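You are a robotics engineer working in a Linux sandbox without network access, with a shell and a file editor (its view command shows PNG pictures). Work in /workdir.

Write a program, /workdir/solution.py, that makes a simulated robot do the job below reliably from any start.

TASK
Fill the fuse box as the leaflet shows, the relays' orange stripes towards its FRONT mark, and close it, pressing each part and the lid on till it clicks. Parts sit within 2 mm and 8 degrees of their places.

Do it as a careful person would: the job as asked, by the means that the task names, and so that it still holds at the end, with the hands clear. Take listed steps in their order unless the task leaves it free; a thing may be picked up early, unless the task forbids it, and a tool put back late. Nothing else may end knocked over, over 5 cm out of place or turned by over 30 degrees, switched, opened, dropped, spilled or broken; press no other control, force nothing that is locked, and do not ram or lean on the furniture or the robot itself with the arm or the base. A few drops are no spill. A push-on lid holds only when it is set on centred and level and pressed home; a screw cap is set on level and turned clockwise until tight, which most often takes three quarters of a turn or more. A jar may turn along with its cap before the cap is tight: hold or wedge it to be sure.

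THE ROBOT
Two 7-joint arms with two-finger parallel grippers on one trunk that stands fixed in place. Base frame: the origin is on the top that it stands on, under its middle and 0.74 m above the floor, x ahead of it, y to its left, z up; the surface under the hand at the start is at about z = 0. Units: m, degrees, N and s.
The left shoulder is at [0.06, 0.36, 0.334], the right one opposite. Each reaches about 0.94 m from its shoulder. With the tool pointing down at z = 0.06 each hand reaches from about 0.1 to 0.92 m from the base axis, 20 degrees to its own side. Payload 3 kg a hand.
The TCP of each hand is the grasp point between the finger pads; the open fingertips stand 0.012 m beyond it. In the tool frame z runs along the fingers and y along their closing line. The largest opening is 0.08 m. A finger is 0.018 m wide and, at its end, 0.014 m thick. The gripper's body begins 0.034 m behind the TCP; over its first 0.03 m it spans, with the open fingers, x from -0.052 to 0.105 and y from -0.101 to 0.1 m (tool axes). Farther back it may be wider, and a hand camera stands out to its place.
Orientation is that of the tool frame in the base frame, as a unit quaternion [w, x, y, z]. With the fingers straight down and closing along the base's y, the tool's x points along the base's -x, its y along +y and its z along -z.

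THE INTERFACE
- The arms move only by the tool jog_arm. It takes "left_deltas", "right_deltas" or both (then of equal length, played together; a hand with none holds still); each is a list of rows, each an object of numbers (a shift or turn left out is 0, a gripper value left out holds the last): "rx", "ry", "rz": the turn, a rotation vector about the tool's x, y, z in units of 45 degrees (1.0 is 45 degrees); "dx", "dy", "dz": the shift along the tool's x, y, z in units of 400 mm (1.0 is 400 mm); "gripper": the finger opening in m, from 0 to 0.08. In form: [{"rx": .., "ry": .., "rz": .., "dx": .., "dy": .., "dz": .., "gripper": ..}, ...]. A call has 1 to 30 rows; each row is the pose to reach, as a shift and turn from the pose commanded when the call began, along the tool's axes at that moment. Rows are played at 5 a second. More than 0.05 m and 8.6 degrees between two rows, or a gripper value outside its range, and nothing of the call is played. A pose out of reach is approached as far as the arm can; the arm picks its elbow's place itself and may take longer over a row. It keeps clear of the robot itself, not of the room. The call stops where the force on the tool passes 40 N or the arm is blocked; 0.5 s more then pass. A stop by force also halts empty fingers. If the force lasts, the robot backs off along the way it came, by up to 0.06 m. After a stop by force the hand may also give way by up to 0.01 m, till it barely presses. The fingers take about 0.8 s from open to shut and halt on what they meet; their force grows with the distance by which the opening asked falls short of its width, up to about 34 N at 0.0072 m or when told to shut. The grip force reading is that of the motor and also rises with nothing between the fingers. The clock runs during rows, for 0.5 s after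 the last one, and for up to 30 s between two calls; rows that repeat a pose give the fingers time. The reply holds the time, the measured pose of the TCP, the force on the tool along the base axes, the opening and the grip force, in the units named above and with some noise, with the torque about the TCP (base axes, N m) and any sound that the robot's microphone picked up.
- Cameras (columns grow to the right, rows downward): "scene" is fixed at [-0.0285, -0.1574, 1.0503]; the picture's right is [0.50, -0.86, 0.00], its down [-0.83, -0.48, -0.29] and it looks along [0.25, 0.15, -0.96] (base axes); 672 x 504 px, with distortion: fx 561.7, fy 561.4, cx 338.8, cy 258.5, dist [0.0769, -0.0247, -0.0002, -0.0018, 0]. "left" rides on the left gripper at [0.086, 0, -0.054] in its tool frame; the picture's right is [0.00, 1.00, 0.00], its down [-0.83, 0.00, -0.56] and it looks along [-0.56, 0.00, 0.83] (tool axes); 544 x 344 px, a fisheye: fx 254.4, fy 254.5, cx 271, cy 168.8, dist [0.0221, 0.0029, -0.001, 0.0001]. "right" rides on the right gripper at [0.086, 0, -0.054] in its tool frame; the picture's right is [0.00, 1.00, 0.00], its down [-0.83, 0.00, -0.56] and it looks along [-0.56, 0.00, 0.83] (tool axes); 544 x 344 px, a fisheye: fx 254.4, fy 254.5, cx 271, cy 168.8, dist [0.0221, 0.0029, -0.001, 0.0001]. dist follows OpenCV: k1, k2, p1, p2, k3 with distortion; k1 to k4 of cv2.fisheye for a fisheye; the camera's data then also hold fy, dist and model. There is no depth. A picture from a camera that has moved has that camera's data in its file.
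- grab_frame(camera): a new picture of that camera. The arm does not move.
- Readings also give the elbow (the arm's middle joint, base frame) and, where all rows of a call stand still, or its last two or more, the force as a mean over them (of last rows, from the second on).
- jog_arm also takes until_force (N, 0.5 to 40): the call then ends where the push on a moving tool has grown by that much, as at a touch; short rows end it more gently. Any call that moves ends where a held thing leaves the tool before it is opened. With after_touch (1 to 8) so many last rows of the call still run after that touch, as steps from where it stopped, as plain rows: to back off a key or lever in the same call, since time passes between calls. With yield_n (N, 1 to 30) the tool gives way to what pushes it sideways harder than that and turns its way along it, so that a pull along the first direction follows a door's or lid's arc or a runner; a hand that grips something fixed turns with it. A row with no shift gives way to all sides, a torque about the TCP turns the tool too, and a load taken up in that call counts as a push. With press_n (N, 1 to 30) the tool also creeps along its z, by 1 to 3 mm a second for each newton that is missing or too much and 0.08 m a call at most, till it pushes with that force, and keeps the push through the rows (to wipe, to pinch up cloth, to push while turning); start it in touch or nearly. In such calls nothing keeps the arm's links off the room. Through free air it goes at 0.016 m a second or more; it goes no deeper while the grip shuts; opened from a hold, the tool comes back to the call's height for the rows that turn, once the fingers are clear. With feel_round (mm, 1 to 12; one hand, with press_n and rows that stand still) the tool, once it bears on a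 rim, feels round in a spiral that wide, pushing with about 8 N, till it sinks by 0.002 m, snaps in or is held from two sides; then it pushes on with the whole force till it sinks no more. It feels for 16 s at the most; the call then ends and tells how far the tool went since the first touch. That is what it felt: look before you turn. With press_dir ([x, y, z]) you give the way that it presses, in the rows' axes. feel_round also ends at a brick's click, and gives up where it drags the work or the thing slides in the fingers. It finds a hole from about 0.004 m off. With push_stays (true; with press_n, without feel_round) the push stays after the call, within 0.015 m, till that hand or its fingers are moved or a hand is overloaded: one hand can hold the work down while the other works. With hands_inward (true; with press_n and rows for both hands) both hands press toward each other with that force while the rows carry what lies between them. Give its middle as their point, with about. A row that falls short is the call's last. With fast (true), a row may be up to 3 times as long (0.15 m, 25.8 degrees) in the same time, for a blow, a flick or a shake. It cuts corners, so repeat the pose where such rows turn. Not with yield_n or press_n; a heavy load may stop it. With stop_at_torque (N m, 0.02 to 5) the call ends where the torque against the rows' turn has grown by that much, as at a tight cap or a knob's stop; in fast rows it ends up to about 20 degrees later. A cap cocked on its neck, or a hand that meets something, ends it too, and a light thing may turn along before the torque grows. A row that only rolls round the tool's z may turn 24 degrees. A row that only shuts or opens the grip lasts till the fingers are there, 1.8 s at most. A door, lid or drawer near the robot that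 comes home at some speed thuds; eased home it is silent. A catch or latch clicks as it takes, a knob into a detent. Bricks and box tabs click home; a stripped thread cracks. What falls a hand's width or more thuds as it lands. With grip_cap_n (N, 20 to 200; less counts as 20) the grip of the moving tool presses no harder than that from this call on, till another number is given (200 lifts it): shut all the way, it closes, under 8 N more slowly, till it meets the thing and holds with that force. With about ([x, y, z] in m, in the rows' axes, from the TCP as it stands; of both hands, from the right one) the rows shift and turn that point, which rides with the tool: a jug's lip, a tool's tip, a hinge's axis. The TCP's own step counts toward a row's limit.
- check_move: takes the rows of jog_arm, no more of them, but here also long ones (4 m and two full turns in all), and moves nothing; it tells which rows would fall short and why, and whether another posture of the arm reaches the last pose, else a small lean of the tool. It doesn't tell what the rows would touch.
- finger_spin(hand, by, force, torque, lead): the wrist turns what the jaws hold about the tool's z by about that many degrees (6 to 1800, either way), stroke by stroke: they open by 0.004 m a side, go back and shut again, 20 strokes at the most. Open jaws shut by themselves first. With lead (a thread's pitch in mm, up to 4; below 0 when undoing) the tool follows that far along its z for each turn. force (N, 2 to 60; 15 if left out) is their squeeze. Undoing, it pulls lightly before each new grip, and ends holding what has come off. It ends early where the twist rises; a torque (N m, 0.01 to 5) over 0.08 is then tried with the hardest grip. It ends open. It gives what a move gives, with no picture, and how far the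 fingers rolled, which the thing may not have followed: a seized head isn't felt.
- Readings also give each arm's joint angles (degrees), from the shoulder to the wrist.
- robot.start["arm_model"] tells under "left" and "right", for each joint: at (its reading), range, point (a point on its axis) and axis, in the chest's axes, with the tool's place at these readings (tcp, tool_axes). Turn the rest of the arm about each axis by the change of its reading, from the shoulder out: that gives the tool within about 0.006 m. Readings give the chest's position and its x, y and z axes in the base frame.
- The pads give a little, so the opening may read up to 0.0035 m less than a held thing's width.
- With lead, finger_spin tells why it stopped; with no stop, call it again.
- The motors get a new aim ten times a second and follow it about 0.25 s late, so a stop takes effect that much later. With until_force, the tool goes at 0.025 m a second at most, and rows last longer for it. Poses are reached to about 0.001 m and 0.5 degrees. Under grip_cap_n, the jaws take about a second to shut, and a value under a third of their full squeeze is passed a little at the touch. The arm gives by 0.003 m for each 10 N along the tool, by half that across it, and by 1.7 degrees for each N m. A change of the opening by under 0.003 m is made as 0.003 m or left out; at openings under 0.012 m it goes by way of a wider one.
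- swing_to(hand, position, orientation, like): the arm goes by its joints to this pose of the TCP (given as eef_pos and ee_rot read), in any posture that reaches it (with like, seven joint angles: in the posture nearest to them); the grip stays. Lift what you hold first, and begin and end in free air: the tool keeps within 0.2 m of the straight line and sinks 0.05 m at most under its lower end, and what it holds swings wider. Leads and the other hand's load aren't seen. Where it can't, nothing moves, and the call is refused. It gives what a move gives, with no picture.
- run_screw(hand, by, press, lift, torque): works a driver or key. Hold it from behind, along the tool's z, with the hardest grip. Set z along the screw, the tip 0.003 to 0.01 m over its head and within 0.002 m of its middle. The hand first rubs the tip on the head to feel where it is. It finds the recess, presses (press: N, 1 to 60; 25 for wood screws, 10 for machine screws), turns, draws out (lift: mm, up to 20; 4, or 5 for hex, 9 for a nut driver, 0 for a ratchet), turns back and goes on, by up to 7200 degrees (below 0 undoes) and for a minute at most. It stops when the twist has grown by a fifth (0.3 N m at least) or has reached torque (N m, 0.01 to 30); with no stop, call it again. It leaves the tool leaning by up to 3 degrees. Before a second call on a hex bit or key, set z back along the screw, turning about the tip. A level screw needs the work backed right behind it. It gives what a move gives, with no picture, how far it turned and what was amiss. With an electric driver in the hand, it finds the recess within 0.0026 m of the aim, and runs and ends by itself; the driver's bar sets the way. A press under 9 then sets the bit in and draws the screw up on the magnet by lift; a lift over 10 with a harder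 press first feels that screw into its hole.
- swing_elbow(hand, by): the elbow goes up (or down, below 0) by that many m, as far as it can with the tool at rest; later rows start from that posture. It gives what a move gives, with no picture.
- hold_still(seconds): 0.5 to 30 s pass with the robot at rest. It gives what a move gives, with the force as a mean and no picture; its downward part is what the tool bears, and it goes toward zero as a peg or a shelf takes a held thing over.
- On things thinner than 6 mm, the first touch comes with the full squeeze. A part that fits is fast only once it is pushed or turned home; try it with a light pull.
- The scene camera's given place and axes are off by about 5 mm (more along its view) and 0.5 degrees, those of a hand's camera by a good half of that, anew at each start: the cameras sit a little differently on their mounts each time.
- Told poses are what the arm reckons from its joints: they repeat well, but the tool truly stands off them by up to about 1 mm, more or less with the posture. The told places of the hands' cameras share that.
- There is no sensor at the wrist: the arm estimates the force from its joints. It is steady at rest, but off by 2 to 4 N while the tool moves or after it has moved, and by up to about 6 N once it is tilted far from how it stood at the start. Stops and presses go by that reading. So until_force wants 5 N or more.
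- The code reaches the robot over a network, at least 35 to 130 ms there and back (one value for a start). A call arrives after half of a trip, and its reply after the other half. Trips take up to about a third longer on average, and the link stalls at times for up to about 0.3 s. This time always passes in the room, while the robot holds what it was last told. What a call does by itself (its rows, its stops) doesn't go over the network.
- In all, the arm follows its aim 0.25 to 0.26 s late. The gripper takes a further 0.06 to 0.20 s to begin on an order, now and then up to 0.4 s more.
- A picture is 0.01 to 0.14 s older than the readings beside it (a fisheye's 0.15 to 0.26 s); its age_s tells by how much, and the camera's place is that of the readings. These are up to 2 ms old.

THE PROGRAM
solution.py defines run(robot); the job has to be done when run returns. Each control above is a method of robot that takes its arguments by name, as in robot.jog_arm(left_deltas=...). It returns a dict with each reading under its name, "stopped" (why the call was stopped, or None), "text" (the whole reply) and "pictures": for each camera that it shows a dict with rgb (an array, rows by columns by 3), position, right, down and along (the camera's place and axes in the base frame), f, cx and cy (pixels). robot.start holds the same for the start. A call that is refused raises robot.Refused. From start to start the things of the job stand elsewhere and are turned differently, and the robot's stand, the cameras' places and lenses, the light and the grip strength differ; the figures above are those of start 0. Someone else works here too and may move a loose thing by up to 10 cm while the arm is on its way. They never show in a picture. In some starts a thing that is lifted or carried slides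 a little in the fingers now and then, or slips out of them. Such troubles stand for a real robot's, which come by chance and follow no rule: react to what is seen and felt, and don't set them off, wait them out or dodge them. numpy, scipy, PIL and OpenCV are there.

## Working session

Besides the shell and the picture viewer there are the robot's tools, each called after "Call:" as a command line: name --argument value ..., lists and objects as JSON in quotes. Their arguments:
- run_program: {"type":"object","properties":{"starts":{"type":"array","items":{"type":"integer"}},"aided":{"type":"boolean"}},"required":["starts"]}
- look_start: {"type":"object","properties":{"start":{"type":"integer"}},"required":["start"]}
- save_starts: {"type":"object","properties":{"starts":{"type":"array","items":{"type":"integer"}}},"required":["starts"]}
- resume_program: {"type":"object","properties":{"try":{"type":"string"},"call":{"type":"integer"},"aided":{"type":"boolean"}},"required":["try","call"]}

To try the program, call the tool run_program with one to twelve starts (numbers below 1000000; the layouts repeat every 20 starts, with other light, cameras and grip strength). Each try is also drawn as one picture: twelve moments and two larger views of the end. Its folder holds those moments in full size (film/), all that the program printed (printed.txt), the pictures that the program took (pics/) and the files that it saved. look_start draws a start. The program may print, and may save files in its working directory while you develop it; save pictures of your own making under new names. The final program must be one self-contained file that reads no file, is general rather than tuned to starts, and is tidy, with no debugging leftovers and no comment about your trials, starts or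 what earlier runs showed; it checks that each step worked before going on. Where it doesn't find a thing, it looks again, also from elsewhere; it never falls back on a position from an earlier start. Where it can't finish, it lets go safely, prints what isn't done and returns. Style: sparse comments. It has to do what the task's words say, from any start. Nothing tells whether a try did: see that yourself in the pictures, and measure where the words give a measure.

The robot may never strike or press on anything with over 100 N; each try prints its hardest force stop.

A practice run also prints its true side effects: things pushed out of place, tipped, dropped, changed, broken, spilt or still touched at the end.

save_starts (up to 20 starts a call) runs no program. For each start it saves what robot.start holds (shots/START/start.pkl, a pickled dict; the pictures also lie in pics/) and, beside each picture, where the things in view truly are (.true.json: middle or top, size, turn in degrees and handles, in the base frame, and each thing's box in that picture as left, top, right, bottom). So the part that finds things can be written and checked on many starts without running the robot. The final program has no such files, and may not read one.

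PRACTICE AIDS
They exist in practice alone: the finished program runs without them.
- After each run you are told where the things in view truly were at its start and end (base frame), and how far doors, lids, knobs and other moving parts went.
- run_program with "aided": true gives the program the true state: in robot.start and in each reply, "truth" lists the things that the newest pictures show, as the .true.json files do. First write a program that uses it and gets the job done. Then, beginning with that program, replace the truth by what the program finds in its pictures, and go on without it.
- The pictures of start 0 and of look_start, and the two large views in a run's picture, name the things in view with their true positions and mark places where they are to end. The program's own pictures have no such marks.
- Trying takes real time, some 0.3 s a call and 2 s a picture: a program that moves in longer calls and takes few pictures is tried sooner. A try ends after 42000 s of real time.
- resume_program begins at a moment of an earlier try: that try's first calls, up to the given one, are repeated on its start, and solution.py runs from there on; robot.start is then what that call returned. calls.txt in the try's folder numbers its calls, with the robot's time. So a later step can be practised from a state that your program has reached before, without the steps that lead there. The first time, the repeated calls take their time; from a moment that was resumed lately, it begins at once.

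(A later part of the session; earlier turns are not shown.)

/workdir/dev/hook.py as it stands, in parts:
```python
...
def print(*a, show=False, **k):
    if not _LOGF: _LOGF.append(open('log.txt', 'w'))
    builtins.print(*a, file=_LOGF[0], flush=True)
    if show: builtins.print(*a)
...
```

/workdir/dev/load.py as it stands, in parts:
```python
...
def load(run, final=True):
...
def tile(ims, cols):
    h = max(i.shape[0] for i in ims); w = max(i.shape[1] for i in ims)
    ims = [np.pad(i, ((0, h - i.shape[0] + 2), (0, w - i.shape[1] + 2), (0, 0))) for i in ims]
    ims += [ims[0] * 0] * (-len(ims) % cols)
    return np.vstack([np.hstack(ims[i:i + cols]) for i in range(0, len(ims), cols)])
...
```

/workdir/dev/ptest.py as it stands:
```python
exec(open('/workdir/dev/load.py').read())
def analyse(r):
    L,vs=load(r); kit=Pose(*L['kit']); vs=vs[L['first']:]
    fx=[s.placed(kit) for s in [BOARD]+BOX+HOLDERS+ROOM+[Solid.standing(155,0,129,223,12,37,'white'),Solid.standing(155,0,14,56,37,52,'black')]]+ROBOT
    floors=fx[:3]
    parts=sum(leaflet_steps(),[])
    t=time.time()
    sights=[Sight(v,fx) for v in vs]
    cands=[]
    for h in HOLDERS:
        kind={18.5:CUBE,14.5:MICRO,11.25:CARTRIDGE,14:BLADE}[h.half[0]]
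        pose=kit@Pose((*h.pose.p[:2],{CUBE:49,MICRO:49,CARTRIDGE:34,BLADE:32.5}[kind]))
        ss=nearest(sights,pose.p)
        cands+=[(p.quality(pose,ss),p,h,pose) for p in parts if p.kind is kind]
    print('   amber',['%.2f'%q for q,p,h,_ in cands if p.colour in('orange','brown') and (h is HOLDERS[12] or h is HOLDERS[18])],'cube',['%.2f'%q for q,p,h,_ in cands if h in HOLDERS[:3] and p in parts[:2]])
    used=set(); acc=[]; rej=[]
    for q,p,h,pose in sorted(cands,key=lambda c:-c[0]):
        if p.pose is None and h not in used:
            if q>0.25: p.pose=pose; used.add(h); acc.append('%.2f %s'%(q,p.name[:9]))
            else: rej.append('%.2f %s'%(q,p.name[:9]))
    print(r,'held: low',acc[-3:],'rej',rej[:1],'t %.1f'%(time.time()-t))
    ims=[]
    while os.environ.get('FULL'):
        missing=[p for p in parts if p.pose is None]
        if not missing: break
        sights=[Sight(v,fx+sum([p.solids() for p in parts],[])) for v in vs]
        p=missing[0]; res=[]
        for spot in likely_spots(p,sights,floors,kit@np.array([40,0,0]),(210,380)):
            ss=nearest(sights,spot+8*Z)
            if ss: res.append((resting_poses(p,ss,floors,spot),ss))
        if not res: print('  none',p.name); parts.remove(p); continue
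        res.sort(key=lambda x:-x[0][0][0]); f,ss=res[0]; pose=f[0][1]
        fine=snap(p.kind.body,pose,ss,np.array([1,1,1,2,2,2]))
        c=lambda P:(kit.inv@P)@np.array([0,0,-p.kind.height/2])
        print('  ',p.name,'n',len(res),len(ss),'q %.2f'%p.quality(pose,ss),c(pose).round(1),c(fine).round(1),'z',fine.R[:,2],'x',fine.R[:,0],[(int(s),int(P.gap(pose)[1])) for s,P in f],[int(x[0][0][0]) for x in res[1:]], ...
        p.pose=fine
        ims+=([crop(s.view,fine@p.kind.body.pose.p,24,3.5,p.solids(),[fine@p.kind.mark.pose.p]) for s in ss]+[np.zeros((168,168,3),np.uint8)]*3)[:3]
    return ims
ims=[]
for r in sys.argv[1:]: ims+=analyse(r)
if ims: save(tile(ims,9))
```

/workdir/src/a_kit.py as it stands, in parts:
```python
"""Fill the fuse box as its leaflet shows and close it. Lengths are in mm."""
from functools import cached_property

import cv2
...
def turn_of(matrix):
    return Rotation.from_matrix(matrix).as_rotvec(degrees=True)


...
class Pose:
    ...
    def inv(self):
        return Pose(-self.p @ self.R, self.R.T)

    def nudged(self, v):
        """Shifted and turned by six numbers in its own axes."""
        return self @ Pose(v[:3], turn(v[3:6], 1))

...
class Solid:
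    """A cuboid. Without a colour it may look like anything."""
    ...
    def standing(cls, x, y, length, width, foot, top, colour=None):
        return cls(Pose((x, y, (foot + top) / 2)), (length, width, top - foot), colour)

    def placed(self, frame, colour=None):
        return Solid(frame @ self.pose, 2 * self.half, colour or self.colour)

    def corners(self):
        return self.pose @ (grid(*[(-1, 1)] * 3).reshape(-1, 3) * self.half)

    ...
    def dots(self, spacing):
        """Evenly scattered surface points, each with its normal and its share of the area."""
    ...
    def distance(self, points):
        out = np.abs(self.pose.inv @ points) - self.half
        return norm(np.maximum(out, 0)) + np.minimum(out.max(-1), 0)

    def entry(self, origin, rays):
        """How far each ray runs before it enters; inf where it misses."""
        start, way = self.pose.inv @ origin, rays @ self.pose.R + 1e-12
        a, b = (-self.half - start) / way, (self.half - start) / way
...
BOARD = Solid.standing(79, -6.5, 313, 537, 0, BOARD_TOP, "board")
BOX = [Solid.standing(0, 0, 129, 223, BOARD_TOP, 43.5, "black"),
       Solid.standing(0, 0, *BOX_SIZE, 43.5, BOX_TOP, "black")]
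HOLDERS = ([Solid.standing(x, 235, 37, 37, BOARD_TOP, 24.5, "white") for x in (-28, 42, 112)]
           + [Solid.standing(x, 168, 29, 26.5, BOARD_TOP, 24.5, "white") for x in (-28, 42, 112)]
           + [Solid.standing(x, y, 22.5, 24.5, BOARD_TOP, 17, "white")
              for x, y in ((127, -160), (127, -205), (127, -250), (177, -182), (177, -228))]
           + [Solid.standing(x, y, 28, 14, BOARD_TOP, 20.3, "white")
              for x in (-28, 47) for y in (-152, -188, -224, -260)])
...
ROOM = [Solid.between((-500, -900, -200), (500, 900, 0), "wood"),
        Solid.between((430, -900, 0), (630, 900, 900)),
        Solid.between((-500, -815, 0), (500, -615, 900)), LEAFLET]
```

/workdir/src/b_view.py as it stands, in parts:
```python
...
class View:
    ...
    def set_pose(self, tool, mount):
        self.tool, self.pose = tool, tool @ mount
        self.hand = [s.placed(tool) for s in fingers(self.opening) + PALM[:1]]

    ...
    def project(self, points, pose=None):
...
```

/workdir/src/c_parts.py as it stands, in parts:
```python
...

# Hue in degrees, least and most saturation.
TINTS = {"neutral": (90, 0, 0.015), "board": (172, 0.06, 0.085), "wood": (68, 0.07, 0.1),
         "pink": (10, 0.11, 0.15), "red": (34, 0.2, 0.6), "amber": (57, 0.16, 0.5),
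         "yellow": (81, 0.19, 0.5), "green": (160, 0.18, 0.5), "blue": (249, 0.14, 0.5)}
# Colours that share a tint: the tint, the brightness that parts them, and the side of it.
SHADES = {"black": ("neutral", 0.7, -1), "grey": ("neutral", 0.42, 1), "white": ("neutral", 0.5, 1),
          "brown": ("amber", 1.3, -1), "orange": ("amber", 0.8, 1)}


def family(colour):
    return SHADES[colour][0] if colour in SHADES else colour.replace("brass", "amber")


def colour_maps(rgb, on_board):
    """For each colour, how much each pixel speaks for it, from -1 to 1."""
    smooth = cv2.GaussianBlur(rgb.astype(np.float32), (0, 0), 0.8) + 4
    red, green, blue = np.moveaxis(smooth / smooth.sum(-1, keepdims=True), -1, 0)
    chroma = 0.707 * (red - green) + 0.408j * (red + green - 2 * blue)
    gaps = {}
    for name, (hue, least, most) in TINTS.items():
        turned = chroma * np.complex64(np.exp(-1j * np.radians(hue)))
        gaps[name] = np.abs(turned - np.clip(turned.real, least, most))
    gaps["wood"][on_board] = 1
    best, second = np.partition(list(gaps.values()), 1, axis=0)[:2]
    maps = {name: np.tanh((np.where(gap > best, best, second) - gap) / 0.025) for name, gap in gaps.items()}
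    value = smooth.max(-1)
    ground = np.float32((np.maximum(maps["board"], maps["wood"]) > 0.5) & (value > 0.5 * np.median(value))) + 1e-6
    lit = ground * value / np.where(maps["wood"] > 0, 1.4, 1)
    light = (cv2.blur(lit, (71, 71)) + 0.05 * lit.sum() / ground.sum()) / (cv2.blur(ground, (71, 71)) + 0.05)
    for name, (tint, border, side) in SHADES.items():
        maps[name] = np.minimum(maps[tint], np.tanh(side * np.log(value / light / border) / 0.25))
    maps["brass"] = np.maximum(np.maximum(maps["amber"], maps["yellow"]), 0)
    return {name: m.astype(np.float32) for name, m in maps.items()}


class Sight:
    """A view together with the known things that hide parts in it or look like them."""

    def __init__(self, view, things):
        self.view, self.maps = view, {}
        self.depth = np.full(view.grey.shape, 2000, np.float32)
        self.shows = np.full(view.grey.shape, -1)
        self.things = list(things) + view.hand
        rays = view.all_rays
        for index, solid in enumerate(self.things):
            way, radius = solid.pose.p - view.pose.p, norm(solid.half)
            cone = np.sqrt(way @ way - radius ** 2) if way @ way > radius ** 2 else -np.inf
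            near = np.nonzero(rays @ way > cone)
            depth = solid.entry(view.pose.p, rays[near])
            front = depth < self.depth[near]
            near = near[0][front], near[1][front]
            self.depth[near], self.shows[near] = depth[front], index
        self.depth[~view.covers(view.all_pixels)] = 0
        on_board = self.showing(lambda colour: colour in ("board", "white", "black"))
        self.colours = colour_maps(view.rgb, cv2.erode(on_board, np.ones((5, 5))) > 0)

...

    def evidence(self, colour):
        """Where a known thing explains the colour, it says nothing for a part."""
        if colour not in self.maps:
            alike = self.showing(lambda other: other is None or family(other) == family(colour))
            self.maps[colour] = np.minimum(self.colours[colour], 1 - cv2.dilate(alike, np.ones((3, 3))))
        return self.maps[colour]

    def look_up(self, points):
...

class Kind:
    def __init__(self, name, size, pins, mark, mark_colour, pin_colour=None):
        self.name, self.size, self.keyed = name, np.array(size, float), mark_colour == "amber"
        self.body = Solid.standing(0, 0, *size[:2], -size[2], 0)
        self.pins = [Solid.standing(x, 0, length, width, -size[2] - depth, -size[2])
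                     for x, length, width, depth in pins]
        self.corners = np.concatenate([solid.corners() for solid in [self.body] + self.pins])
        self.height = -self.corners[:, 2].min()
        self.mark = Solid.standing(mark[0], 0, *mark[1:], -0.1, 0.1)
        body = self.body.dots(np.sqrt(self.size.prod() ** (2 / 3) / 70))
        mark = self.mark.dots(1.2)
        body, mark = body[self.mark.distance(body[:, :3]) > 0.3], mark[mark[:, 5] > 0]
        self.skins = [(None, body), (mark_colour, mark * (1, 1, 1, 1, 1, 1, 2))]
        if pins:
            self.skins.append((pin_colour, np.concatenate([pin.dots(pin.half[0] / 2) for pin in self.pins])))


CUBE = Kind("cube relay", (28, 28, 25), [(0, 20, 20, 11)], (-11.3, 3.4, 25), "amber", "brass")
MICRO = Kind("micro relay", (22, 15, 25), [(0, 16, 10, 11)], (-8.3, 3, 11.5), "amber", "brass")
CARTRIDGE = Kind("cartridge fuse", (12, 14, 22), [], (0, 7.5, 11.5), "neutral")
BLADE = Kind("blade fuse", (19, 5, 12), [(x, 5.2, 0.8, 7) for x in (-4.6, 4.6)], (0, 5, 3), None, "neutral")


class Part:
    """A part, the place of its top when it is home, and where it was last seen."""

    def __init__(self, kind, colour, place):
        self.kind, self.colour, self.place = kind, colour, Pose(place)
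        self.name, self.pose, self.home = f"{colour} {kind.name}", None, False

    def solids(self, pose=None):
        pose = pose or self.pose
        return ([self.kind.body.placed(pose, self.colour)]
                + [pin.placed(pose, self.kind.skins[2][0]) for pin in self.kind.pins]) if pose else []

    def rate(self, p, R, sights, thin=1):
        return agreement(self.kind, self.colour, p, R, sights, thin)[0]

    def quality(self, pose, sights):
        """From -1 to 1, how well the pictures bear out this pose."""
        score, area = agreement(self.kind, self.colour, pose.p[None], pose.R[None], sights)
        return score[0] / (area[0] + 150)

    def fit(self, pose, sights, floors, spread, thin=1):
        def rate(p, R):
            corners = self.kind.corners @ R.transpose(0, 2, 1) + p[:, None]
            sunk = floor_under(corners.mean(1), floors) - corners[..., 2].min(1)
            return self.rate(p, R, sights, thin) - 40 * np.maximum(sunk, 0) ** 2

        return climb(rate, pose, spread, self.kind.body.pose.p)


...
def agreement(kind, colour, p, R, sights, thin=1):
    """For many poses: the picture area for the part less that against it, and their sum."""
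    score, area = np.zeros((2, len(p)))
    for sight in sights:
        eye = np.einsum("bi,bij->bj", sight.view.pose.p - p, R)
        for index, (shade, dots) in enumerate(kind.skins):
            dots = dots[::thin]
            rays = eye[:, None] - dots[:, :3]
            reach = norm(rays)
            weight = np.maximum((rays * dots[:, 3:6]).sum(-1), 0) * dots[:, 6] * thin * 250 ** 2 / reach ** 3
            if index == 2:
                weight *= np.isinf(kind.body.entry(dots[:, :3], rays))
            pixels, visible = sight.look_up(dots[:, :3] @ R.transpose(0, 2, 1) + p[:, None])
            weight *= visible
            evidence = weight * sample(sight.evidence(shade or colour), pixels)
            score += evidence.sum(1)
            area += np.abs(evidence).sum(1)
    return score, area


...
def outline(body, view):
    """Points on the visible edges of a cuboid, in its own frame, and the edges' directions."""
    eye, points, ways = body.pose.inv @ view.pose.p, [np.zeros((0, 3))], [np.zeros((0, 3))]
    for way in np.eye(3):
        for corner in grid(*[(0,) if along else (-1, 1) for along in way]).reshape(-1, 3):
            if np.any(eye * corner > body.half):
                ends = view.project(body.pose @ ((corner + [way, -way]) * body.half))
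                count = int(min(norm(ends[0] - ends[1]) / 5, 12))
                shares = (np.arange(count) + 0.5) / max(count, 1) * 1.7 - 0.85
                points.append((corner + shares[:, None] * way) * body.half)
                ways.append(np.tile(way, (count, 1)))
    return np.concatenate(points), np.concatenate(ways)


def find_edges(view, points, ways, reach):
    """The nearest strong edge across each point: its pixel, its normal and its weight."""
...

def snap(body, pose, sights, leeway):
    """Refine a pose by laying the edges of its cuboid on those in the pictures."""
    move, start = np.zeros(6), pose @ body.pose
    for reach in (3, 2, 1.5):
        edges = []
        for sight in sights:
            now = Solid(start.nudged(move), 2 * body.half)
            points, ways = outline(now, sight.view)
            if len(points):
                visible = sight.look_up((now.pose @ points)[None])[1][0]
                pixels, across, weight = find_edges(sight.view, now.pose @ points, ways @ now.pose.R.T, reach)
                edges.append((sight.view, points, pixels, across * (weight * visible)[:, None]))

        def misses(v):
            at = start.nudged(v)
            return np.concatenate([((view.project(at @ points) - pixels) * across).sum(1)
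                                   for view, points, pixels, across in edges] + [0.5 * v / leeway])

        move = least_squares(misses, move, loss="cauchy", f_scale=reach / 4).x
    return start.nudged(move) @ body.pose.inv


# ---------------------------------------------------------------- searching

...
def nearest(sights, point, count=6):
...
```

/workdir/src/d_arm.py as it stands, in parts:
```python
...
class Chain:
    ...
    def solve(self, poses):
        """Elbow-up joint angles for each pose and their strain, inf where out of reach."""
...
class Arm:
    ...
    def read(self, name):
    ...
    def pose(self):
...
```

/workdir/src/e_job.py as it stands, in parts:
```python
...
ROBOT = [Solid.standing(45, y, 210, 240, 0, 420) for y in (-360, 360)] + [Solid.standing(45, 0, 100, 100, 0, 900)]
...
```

View /workdir/v.png

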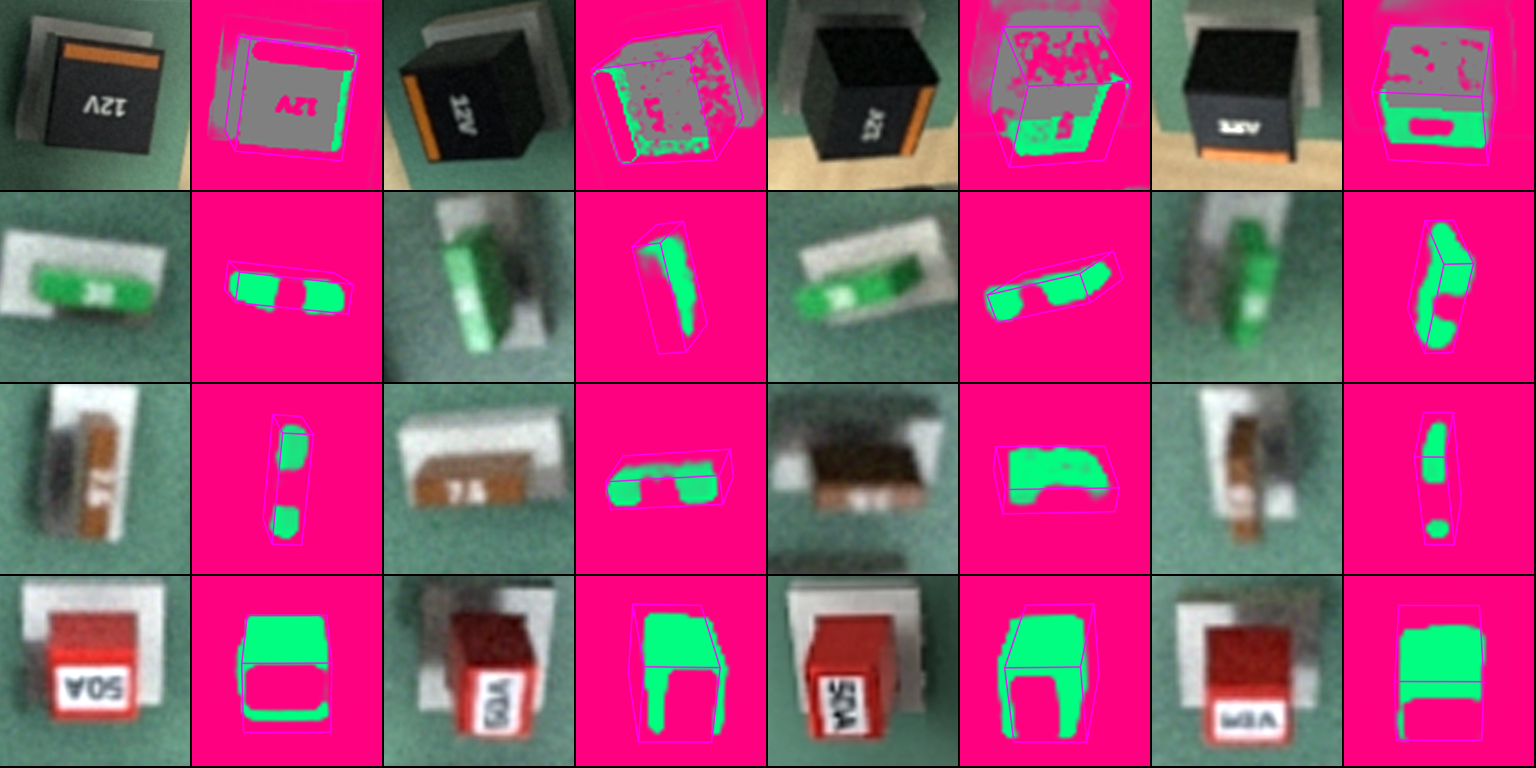

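```bash
cd /workdir && python - <<'E'
s=open('src/c_parts.py').read()
old=s[s.index("# Hue in degrees"):s.index("class Sight:")]
new='''# Hue in degrees, least and most saturation.
TINTS = {"neutral": (90, 0, 0.02), "board": (172, 0.06, 0.09), "wood": (68, 0.07, 0.1),
         "pink": (10, 0.11, 0.3), "red": (34, 0.2, 1), "amber": (57, 0.16, 1),
         "yellow": (81, 0.19, 1), "green": (160, 0.19, 1), "blue": (249, 0.14, 1)}
LIGHT = ("neutral", "grey", "white")
AMBER = ("amber", "orange", "brown", "brass")
LOOKALIKES = {**dict.fromkeys(LIGHT, LIGHT + ("black",)), **dict.fromkeys(AMBER, AMBER)}


def colour_maps(rgb, on_board):
    """For each colour, how much each pixel speaks for it, from -1 to 1."""
    def gap(chroma, name):
        hue, least, most = TINTS[name]
        turned = chroma * np.complex64(np.exp(-1j * np.radians(hue)))
        return np.abs(turned - np.clip(turned.real, least, most)) + (on_board & (name == "wood"))

    smooth = cv2.GaussianBlur(rgb.astype(np.float32), (0, 0), 0.7) + 4
    red, green, blue = np.moveaxis(smooth, -1, 0)
    chroma = 0.707 * (red - green) + 0.408j * (red + green - 2 * blue)
    total, value = smooth.sum(-1), smooth.max(-1)
    board, wood = (gap(chroma / total, name) < 0.03 for name in ("board", "wood"))
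    ground = np.float32((board | wood) & (value > 0.5 * np.median(value))) + 1e-6
    lit = ground * value / (1 + 0.4 * wood)
    light = (cv2.blur(lit, (71, 71)) + 0.05 * lit.sum() / ground.sum()) / (cv2.blur(ground, (71, 71)) + 0.05)
    # Glare adds white but takes no colour away, so bright pixels are not scaled down.
    chroma /= np.where(on_board, np.minimum(total, 2.8 * light), total)
    gaps = {name: gap(chroma, name) for name in TINTS}
    best, second = np.partition(list(gaps.values()), 1, axis=0)[:2]
    maps = {name: np.tanh((np.where(g > best, best, second) - g) / 0.025) for name, g in gaps.items()}

    def brighter(share):
        return np.tanh(np.log(value / light / share) / 0.25)

    maps["black"] = np.maximum(np.minimum(maps["neutral"], -brighter(0.7)),
                               np.minimum(np.maximum(maps["neutral"], maps["board"]), -brighter(0.35)))
    maps["grey"] = maps["white"] = np.minimum(maps["neutral"], brighter(0.45))
    maps["brown"] = np.minimum(maps["amber"], -brighter(1.4))
    maps["orange"] = np.minimum(maps["amber"], brighter(0.8))
    maps["brass"] = np.maximum(np.maximum(maps["amber"], maps["yellow"]), 0)
    return {name: m.astype(np.float32) for name, m in maps.items()}


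'''
s=s.replace(old,new)
s=s.replace("other is None or family(other) == family(colour))","other is None or other in LOOKALIKES.get(colour, [colour]))")
s=s.replace('lambda colour: colour in ("board", "white", "black"))','lambda colour: colour not in ("wood", None))')
open('src/c_parts.py','w').write(s)
s=open('dev/ptest.py').read()
s=s.replace("q>0.25","q>0")
open('dev/ptest.py','w').write(s)
E
python dev/ptest.py $(cd runs; ls -d 013_start10[013456789] 014_start10* 014_start11[1-8] 012_start19) | paste - - | sed 's/[][]//g;s/'"'"'//g'
```

```text
   amber -0.37, 0.10, 0.82, -0.20 cube 0.68, -0.49, 0.60, -0.44, -0.63, 0.74	012_start19 held: low 0.24 green car, 0.15 green bla, 0.10 brown bla rej -0.93 blue blad t 3.0
   amber -0.64, -0.23, 0.80, 0.11 cube 0.72, -0.53, 0.70, -0.55, -0.66, 0.67	013_start100 held: low 0.51 blue cart, 0.46 red blade, 0.13 green bla rej -0.23 brown bla t 3.0
   amber -0.37, 0.21, 0.81, 0.01 cube 0.69, -0.48, 0.59, -0.33, -0.64, 0.71	013_start101 held: low 0.41 red cartr, 0.21 brown bla, 0.20 green car rej -0.90 green bla t 3.0
   amber -0.37, 0.25, 0.84, 0.04 cube 0.68, -0.55, 0.73, -0.55, -0.53, 0.77	013_start103 held: low 0.39 green bla, 0.26 green car, 0.25 brown bla rej -0.75 yellow bl t 2.9
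   amber -0.38, 0.13, 0.81, -0.29 cube 0.66, -0.43, 0.63, -0.45, -0.43, 0.57	013_start104 held: low 0.45 red cartr, 0.16 green bla, 0.13 brown bla rej -0.94 green car t 2.9
   amber -0.41, 0.14, 0.82, -0.10 cube 0.73, -0.47, 0.72, -0.52, -0.61, 0.66	013_start105 held: low 0.22 green bla, 0.21 green car, 0.14 brown bla rej  t 3.0
   amber -0.69, -0.07, 0.73, 0.50 cube 0.63, -0.52, 0.67, -0.61, -0.51, 0.60	013_start106 held: low 0.45 red blade, 0.40 green bla, 0.11 green car rej -0.07 brown bla t 2.9
   amber -0.47, 0.13, 0.83, 0.23 cube 0.66, -0.34, 0.66, -0.39, -0.66, 0.66	013_start107 held: low 0.45 red cartr, 0.40 green bla, 0.13 brown bla rej -0.93 pink cart t 2.9
   amber -0.24, 0.24, 0.79, -0.10 cube 0.71, -0.53, 0.68, -0.37, -0.62, 0.77	013_start108 held: low 0.22 green bla, 0.21 green car, 0.06 blue blad rej -0.89 blue blad t 3.0
   amber -0.45, 0.08, -0.93, -0.93 cube 0.74, -0.54, 0.67, -0.39, -0.67, 0.70	013_start109 held: low 0.13 green bla, 0.08 brown bla, 0.08 green car rej -0.93 orange bl t 3.2
   amber 0.08, 0.30, 0.80, 0.21 cube 0.49, -0.86, 0.70, -0.68, -0.65, 0.67	014_start102 held: low 0.14 green car, 0.12 white mic, 0.01 green bla rej -0.91 red blade t 2.0
   amber -0.92, -0.92, 0.69, 0.32 cube 0.67, -0.51, 0.67, -0.61, -0.50, 0.68	014_start111 held: low 0.38 red blade, 0.30 green bla, 0.11 green car rej -0.88 blue cart t 2.9
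   amber -0.46, 0.05, 0.69, 0.17 cube 0.66, -0.57, 0.65, -0.64, -0.50, 0.66	014_start112 held: low 0.23 green bla, 0.22 red cartr, 0.05 brown bla rej -0.01 green car t 2.9
   amber 0.08, 0.40, 0.85, 0.12 cube 0.69, -0.58, 0.70, -0.52, -0.60, 0.67	014_start113 held: low 0.40 brown bla, 0.33 green car, 0.17 green bla rej -0.84 yellow bl t 3.0
   amber -0.44, 0.15, 0.76, -0.19 cube 0.66, -0.46, 0.62, -0.46, -0.65, 0.59	014_start114 held: low 0.28 green bla, 0.15 brown bla, 0.15 green car rej -0.91 blue blad t 2.9
   amber -0.91, -0.90, 0.79, -0.02 cube 0.69, -0.50, 0.72, -0.54, -0.83, -0.79	014_start115 held: low 0.41 red cartr, 0.17 green car, 0.17 green bla rej -0.79 grey cube t 2.9
   amber -0.34, 0.31, 0.82, 0.14 cube 0.70, -0.45, 0.71, -0.55, -0.57, 0.75	014_start116 held: low 0.38 red cartr, 0.31 brown bla, 0.26 green car rej -0.78 green bla t 2.9
   amber -0.25, 0.20, 0.76, -0.54 cube 0.71, -0.39, -0.58, -0.86, -0.58, 0.78	014_start117 held: low 0.20 brown bla, 0.13 green bla, 0.02 green car rej -0.58 black cub t 3.0
   amber -0.41, 0.13, -0.92, -0.89 cube 0.68, -0.43, 0.69, -0.57, -0.66, 0.66	014_start118 held: low 0.35 green bla, 0.17 green car, 0.13 brown bla rej -0.91 yellow bl t 3.0
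```

```bash
cd /workdir && cat > t.py <<'E'
exec(open('dev/load.py').read())
runs=[os.path.basename(d) for d in sorted(glob.glob('runs/01[34]_*'))]
H=[(CUBE,'black',-28,235,49),(CUBE,'grey',112,235,49),(MICRO,'white',-28,168,49),(MICRO,'blue',42,168,49),(CARTRIDGE,'green',177,-182,34),(CARTRIDGE,'yellow',177,-228,34),(CARTRIDGE,'red',127,-205,34),(BLADE,'green',47,-152,32.5),(BLADE,'brown',-28,-188,32.5),(BLADE,'orange',47,-260,32.5),(BLADE,'blue',-28,-224,32.5)]
res={}
for r in runs[::2]:
    L,vs=load(r)
    if 'kit' not in L: continue
    kit=Pose(*L['kit']); fx=[s.placed(kit) for s in [BOARD]+BOX+HOLDERS+ROOM]+ROBOT
    sights=[Sight(v,fx) for v in vs[L['first']:]]
    for k,c,*p in H:
        part=Part(k,c,p); P=kit@Pose(p); ss=nearest(sights,P.p)
        if part.quality(P,ss)<-.4: continue
        _,F=part.fit(P,ss,fx[:3],(.8,.8,.6,1,1,2))
        E=snap(k.body,F,ss,np.array([1,1,1,2,2,2]))
        d=lambda Q:np.r_[(P.inv@Q).p,turn_of((P.inv@Q).R)]
        res.setdefault((k.name,c),[]).append(np.r_[d(F),d(E),part.quality(F,ss)])
for k,a in res.items():
    a=np.array(a); print(k,len(a),'q',a[:,12].min().round(2)); print('   region',a[:,:6].mean(0),a[:,:6].std(0)); print('   edge  ',a[:,6:12].mean(0),a[:,6:12].std(0))
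E
python t.py
```

```text
('cube relay', 'black') 9 q 0.58
   region [-0.16 -0.1  -0.83 -1.16  0.97  0.  ] [0.63 0.51 0.2  1.22 0.76 1.9 ]
   edge   [-0.76 -0.13 -1.57 -0.01 -1.09 -0.22] [0.47 0.1  0.55 0.56 1.91 0.32]
('cube relay', 'grey') 8 q 0.73
   region [-0.12 -0.22 -0.35 -0.18  1.11  0.68] [0.44 0.29 0.39 0.49 0.43 0.52]
   edge   [-0.65  0.18 -0.94 -1.58  0.56  0.09] [0.54 0.21 0.56 1.65 0.9  0.28]
('micro relay', 'white') 9 q 0.17
   region [-0.16 -0.05 -0.32 -0.57  1.35 -0.28] [0.37 0.23 0.32 0.8  0.88 0.85]
   edge   [-0.36  0.18 -0.48 -0.86  1.03 -0.09] [0.7  0.26 0.32 0.83 0.8  0.37]
('micro relay', 'blue') 9 q 0.84
   region [-0.32 -0.33  0.05  0.27  0.93 -0.69] [0.41 0.29 0.31 0.43 0.4  0.62]
   edge   [-0.71  0.1  -0.35 -0.88  0.3  -0.37] [0.54 0.34 0.54 0.74 1.4  0.44]
('cartridge fuse', 'yellow') 9 q 0.49
   region [-0.6  -0.46  0.29  1.63  1.1   0.45] [0.6  0.57 0.22 0.74 0.57 0.94]
   edge   [-0.81  0.07 -1.03 -0.75  0.24  0.36] [0.6  0.49 0.27 1.03 0.62 0.59]
('blade fuse', 'green') 9 q 0.1
   region [-0.76 -0.09 -0.22 -1.32  0.16 -1.42] [0.46 0.32 0.82 0.71 0.74 0.44]
   edge   [-0.71  0.05 -0.63 -0.46 -0.48  0.09] [0.44 0.24 0.2  0.69 0.72 0.45]
('blade fuse', 'brown') 7 q -0.14
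   region [-1.21 -0.15 -1.75  1.44 -0.61 -1.68] [0.6  0.2  0.64 0.53 0.48 0.44]
   edge   [-0.67  0.03 -0.66  0.02 -0.58 -0.56] [0.55 0.21 0.23 0.76 0.34 0.53]
('blade fuse', 'orange') 9 q 0.74
   region [-0.77  0.14 -0.54  1.11  0.24 -0.9 ] [0.73 0.25 0.56 0.78 0.49 0.86]
   edge   [-0.76  0.31 -0.46 -2.14 -0.   -0.41] [0.79 0.24 0.21 0.96 0.89 0.33]
('blade fuse', 'blue') 8 q 0.72
   region [-0.72  0.02  0.18  1.14 -0.24 -0.79] [0.66 0.09 0.22 1.07 0.3  0.36]
   edge   [-0.79  0.17 -0.56 -1.85  0.19 -0.17] [0.7  0.15 0.17 0.47 0.59 0.35]
('cartridge fuse', 'red') 7 q 0.41
   region [-0.75 -0.22  0.5   0.63  0.54  0.9 ] [0.74 0.3  0.33 0.76 0.49 1.39]
   edge   [-0.68 -0.27 -0.73  1.18 -0.42 -0.13] [0.66 0.62 0.53 2.45 1.   0.78]
('cartridge fuse', 'green') 7 q 0.13
   region [-0.61 -0.32 -0.18  0.82 -0.34 -1.12] [0.42 0.39 0.14 0.45 0.26 0.91]
   edge   [-0.79 -0.15 -0.64 -1.11  0.94 -0.  ] [0.38 0.64 1.19 2.2  0.73 0.7 ]
```

```bash
cd /workdir && python - <<'E'
s=open('src/c_parts.py').read()
s=s.replace('''    def evidence(self, colour):
        """Where a known thing explains the colour, it says nothing for a part."""
''','''    def evidence(self, colour):
        """Where a known thing explains the colour, it says nothing for a part."""
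''')
old=s[s.index("class Kind:"):s.index("class Part:")]
new='''class Kind:
    """A shape: body, pins, the mark on its top, and the tool's yaws that leave room at its place."""

    def __init__(self, name, size, bite, yaws, mark=None, pins=()):
        self.name, self.size, self.bite, self.yaws = name, np.array(size, float), bite, yaws
        self.body = Solid.standing(0, 0, *size[:2], -size[2], 0)
        self.pins = [Solid.standing(x, 0, length, width, -size[2] - depth, -size[2], colour)
                     for x, length, width, depth, colour in pins]
        self.corners = np.concatenate([solid.corners() for solid in [self.body] + self.pins])
        self.height = -self.corners[:, 2].min()
        self.mark = Solid.standing(mark[0], 0, *mark[1:3], -0.01, 0.01, mark[3])
        self.keyed = mark[0] != 0
        body, mark = self.body.dots(np.cbrt(self.size.prod()) / 8), self.mark.dots(1.2)
        self.skins = [(None, body[self.mark.distance(body[:, :3]) > 0.5])]
        if self.mark.colour:
            self.skins.append((self.mark.colour, mark[mark[:, 5] > 0] * (1, 1, 1, 1, 1, 1, 2)))
        self.skins += [(pin.colour, pin.dots(pin.half[0] / 2)) for pin in self.pins]


CUBE = Kind("cube relay", (28, 28, 25), 9, (90, -90), (-11.3, 3.4, 25, "amber"), [(0, 20, 20, 11, "brass")])
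MICRO = Kind("micro relay", (22, 15, 25), 9, (90, -90), (-8.3, 3, 11.5, "amber"), [(0, 16, 10, 11, "brass")])
CARTRIDGE = Kind("cartridge fuse", (12, 14, 22), 8, (0, 180, 90, -90), (0, 7.5, 11.5, "label"))
BLADE = Kind("blade fuse", (19, 5, 12), 6, (0, 180), (0, 6, 4, None),
             [(x, 5.2, 0.8, 7, "neutral") for x in (-4.6, 4.6)])


'''
s=s.replace(old,new)
s=s.replace("[pin.placed(pose, self.kind.skins[2][0]) for pin in self.kind.pins]","[pin.placed(pose) for pin in self.kind.pins]")
s=s.replace("            if index == 2:\n","            if shade and dots[0, 2] < -1:\n").replace("for index, (shade, dots) in enumerate(kind.skins):","for shade, dots in kind.skins:")
s=s.replace('''    maps["brass"] =''','''    maps["label"] = np.maximum(maps["neutral"], np.minimum(maps["board"], 0))
    maps["brass"] =''')
s=s.replace('''LIGHT = ("neutral", "grey", "white")''','''LIGHT = ("neutral", "grey", "white", "label")''')
old=s[s.index("def snap("):s.index("# ---------------------------------------------------------------- searching")]
new='''def snap(solids, pose, sights, leeway):
    """Refine a pose by laying the edges of its cuboids on those in the pictures."""
    move = np.zeros(6)
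    for reach in (3, 2, 1.5):
        edges, now = [], pose.nudged(move)
        for sight, solid in product(sights, solids):
            points, ways = outline(solid.placed(now), sight.view)
            if len(points):
                points = solid.pose @ points
                visible = sight.look_up((now @ points)[None])[1][0]
                if solid is not solids[0]:
                    rays = now.inv @ sight.view.pose.p - points
                    visible &= np.isinf(solids[0].entry(points + 0.002 * rays, rays))
                pixels, across, weight = find_edges(sight.view, now @ points, ways @ now.R.T, reach)
                edges.append((sight.view, points, pixels, across * (weight * visible)[:, None]))

        def misses(v):
            at = pose.nudged(v)
            return np.concatenate([((view.project(at @ points) - pixels) * across).sum(1)
                                   for view, points, pixels, across in edges])

        for _ in range(4):
            off = misses(move)
            slopes = np.array([misses(move + 0.01 * step) - off for step in np.eye(6)]) / 0.01
            trust, stiff = 1 / (0.25 + (2 * off / reach) ** 2), 1 / np.square(leeway)
            move -= np.linalg.solve(slopes * trust @ slopes.T + np.diag(stiff), slopes * trust @ off + stiff * move)
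    return pose.nudged(move)


'''
s=s.replace(old,new)
s=s.replace('''            if np.any(eye * corner > body.half):
''','''            if np.any(eye * corner > body.half) and (body.half[2] > 0.1 or corner[2] > 0):
''')
s=s.replace('''    def fit(self, pose, sights, floors, spread, thin=1):''','''    def snap(self, pose, sights, leeway):
        kind = self.kind
        marked = [kind.mark] * bool(kind.mark.colour) + kind.pins * (not kind.keyed)
        return snap([kind.body] + marked, pose, sights, leeway)

    def fit(self, pose, sights, floors, spread, thin=1):''')
open('src/c_parts.py','w').write(s)
s=open('src/a_kit.py').read()
s=s.replace("from functools import cached_property\n","from functools import cache, cached_property\nfrom itertools import product\n")
open('src/a_kit.py','w').write(s)
s=open('src/b_view.py').read()
s=s.replace("self.hand = [s.placed(tool) for s in","self.hand = [s.placed(tool, \"grey\") for s in")
open('src/b_view.py','w').write(s)
s=open('dev/ptest.py').read()
s=s.replace("snap(p.kind.body,pose,ss,np.array([1,1,1,2,2,2]))","p.snap(pose,ss,(1,1,1,2,2,2))").replace("q>0:","q>-0.3:")
s=s.replace("    print('   amber'","    0 and print('   amber'").replace("    print(r,'held","    0 and print(r,'held")
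s=s.replace("        p.pose=fine\n","        p.pose=fine; OUT.setdefault(r,[])\n")
s=s.replace("    return ims\n","    OUT[r]=(L['kit'],[((kit.inv@p.pose).p,(kit.inv@p.pose).R) for p in parts])\n    return ims\n").replace("def analyse","OUT={}\ndef analyse")
s=s.replace("print('  ',p.name,'n',len(res),len(ss),","print(r[-3:],p.name,").replace("c(pose).round(1),c(fine)","c(fine)").replace("[(int(s),int(P.gap(pose)[1])) for s,P in f]","' '.join('%d/%d'%(s,P.gap(pose)[1]) for s,P in f[:4])").replace(",'t %.1f'%(time.time()-t))\n        p.pose",")\n        p.pose")
s=s.replace("[:3]\n    OUT","[:2]\n    OUT").replace("tile(ims,9)","tile(ims,10)")
s+="pickle.dump(OUT,open('/workdir/dev/layouts.pkl','wb'))\n"
s=s.replace("24,3.5,","24,3.2,").replace("168,168","153,153")
open('dev/ptest.py','w').write(s)
E
time FULL=1 python dev/ptest.py $(cd runs; ls -d 013_start10[013456789] 014_start10* 014_start11[1-8] 012_start19) | sed 's/  */ /g'
```

```text
t19 red blade fuse q 0.77 [ -25.2 -308.5 1.4] z [-0.57 0.82 0.01] x [0.82 0.57 0.01] 1379/0 1365/179 934/176 918/177 []
t19 blue blade fuse q 0.87 [ -6.2 -234. 14. ] z [ 0.86 -0.52 0.01] x [-0.52 -0.86 0.03] 2665/0 2660/179 1875/175 1872/179 []
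100 green cartridge fuse q 0.88 [ 158.3 -202.4 17.8] z [-0.31 0.95 -0.05] x [ 0.04 -0.04 -1. ] 3510/0 3239/176 3235/90 3215/89 []
100 red cartridge fuse q 0.84 [ 140.1 -224.1 17.5] z [-0.89 -0.45 -0.04] x [ 0.03 0.03 -1. ] 3440/0 3202/90 3190/89 3113/179 []
100 blue blade fuse q 0.88 [ 71.5 -236.4 14.6] z [ 0.69 -0.73 0.01] x [-0.72 -0.69 -0.02] 2889/0 2881/179 2839/178 1832/36 [50]
101 blue micro relay q 0.92 [131.9 194.9 19.2] z [-0.77 0.63 -0.01] x [0.63 0.77 0.03] 4059/0 4003/179 3946/170 3889/176 []
101 yellow blade fuse q 0.88 [ -1.4 -151.9 14.6] z [ 0.81 0.58 -0.01] x [-0.58 0.81 0.01] 2345/0 2338/179 1552/177 1551/179 [74]
101 green blade fuse q 0.84 [ 57.9 -126.2 14.7] z [ 0.97 -0.25 0. ] x [0.25 0.97 0.04] 2476/0 2473/177 1531/179 1526/175 []
103 blue micro relay q 0.91 [ 20.2 195.8 18.6] z [0.74 0.67 0. ] x [ 0.67 -0.74 -0.02] 5790/0 5615/179 5167/176 5141/91 [4181]
103 blue micro relay q 0.87 [125.5 198.4 18.7] z [ 0.88 -0.47 0.04] x [0.47 0.88 0. ] 4181/0 4160/171 3839/179 3762/173 []
103 yellow blade fuse q 0.84 [ -31.7 -134.9 14.1] z [0.99 0.17 0.01] x [ 0.17 -0.98 -0.04] 1833/0 1822/179 1335/179 1330/177 [264]
104 green cartridge fuse q 0.85 [ 159.1 -166.2 16.6] z [-0.54 -0.84 0. ] x [-0.01 -0. -1. ] 3176/0 3090/177 2881/89 2880/175 []
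106 red cartridge fuse q 0.88 [ 145.8 -198.1 17.2] z [ 0. -1. 0.03] x [ 0.01 -0.03 -1. ] 3374/0 3106/83 3089/95 2936/178 []
107 green cartridge fuse q 0.87 [ 158.6 -163.3 17.3] z [-0.95 -0.31 -0.03] x [ 0.03 0.01 -1. ] 3288/0 3035/178 2969/90 2958/89 []
107 pink cartridge fuse q 0.89 [ 106.8 -148. 17.4] z [-0.54 -0.84 -0.03] x [ 0. 0.03 -1. ] 3673/0 3396/179 3224/83 3193/92 []
108 blue blade fuse q 0.86 [ -17.3 -242.7 13.9] z [-0.99 0.15 0.03] x [0.15 0.99 0.01] 2290/0 2286/179 1451/35 1424/173 [722]
109 orange blade fuse q 0.44 [ 75.4 -284.3 8.6] z [ 0.01 -0.04 -1. ] x [ 1. -0.06 0.02] 782/0 778/179 607/178 596/89 [243, 43]
102 pink cartridge fuse q 0.89 [ 106.9 -149.5 17.6] z [-0.06 -1. -0.04] x [-0.01 0.04 -1. ] 3416/0 3231/179 3123/89 3115/89 []
102 red blade fuse q 0.84 [ 65.1 -172.5 14.5] z [ 0.68 -0.73 -0.01] x [-0.73 -0.68 -0.01] 2521/0 2519/178 1741/179 1734/172 []
111 blue cartridge fuse q 0.91 [ 131.5 -269.5 17.5] z [ 1. 0.01 -0.04] x [-0.04 -0.02 -1. ] 3372/0 3164/90 3132/90 2723/164 []
111 brown blade fuse q 0.62 [ -21.1 -206.3 14.2] z [ 0.17 0.99 -0.01] x [-0.99 0.17 -0.01] 1280/0 1274/178 1085/179 1079/179 [0]
112 blue blade fuse q 0.87 [ 19.4 -236.2 14.1] z [ 0.26 0.97 -0. ] x [-0.97 0.26 0.01] 2451/0 2450/179 1796/174 1773/174 [2281]
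112 yellow blade fuse q 0.88 [ -4.1 -150.6 14.4] z [ 0.94 -0.35 0.02] x [-0.35 -0.94 -0. ] 2148/0 2146/179 1532/177 1528/179 []
112 blue blade fuse q 0.86 [ -16.1 -205.7 14. ] z [ 1. 0.02 -0.02] x [-0.02 1. 0.01] 2281/0 2281/178 1632/179 1632/179 []
113 blue cartridge fuse q 0.92 [ 107.8 -243.9 17.2] z [-0.08 -1. -0.03] x [-0. 0.03 -1. ] 3843/0 3591/90 3578/89 3426/176 []
113 yellow blade fuse q 0.85 [ -55.9 -152.2 14.4] z [ 0.84 -0.54 -0.02] x [-0.54 -0.84 -0.01] 1832/0 1830/179 1472/173 1465/179 []
114 blue blade fuse q 0.87 [ 65.7 -245.8 13.8] z [-0.47 0.88 0.03] x [0.88 0.47 0.01] 2734/0 2732/179 2034/178 1613/177 []
115 grey cube relay q 0.62 [ 91.5 238. 35.4] z [-0.2 0.92 -0.33] x [-0.97 -0.23 -0.06] 3659/0 3437/179 3171/86 2929/170 [2796, 187]
115 brown blade fuse q 0.66 [ -42.4 -170.7 13.9] z [-0.98 0.18 -0.04] x [-0.18 -0.98 -0.01] 1365/0 1358/179 701/179 676/173 [372, -95]
115 blue blade fuse q 0.90 [ 72.1 -222.1 13.9] z [0.86 0.5 0.06] x [ 0.5 -0.87 -0. ] 2956/0 2953/179 2943/177 2934/4 []
116 blue micro relay q 0.92 [ 99.7 194. 18.7] z [-0.98 0.18 -0.01] x [0.18 0.98 0.04] 4775/0 4650/175 4569/177 4522/90 [-773]
116 red blade fuse q 0.82 [ -1.9 -261.9 13.9] z [-1. -0.02 0. ] x [-0.02 1. 0.01] 2242/0 2238/179 1796/175 1795/179 []
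116 green blade fuse q 0.86 [ 48.6 -131.7 13.8] z [ 0.68 -0.73 0.04] x [-0.73 -0.68 0. ] 2202/0 2192/179 1521/179 1518/177 []
116 blue blade fuse q 0.90 [ -14. -208.6 13.8] z [0.28 0.96 0. ] x [ 0.96 -0.28 -0.01] 2424/0 2418/179 1780/179 1775/179 []
117 black cube relay q 0.38 [ 56.8 220.8 38.9] z [-0.09 -0.15 -0.98] x [ 0.65 -0.75 0.05] 3033/0 2550/115 2352/170 2301/161 [397]
117 pink cartridge fuse q 0.89 [ 105.6 -175.4 17.2] z [ 0.2 -0.98 -0.01] x [-0.01 0. -1. ] 3840/0 3631/179 3567/89 3556/90 []
117 blue blade fuse q 0.90 [ 71.9 -219.6 14.3] z [-0.19 0.98 0.05] x [ 0.98 0.19 -0.01] 3087/0 3085/179 1937/167 1899/35 []
118 orange blade fuse q 0.38 [ 63.3 -287. 9.3] z [-0.03 0.01 -1. ] x [-0.51 0.86 0.02] 625/0 621/179 394/179 374/178 [19, -504]
118 yellow blade fuse q 0.86 [ -14.2 -132.3 14.1] z [-0.26 0.96 0.04] x [-0.97 -0.26 -0. ] 2160/0 2146/178 1901/177 1881/175 []
real	5m1.083s
user	7m40.978s
sys	0m0.827s
```

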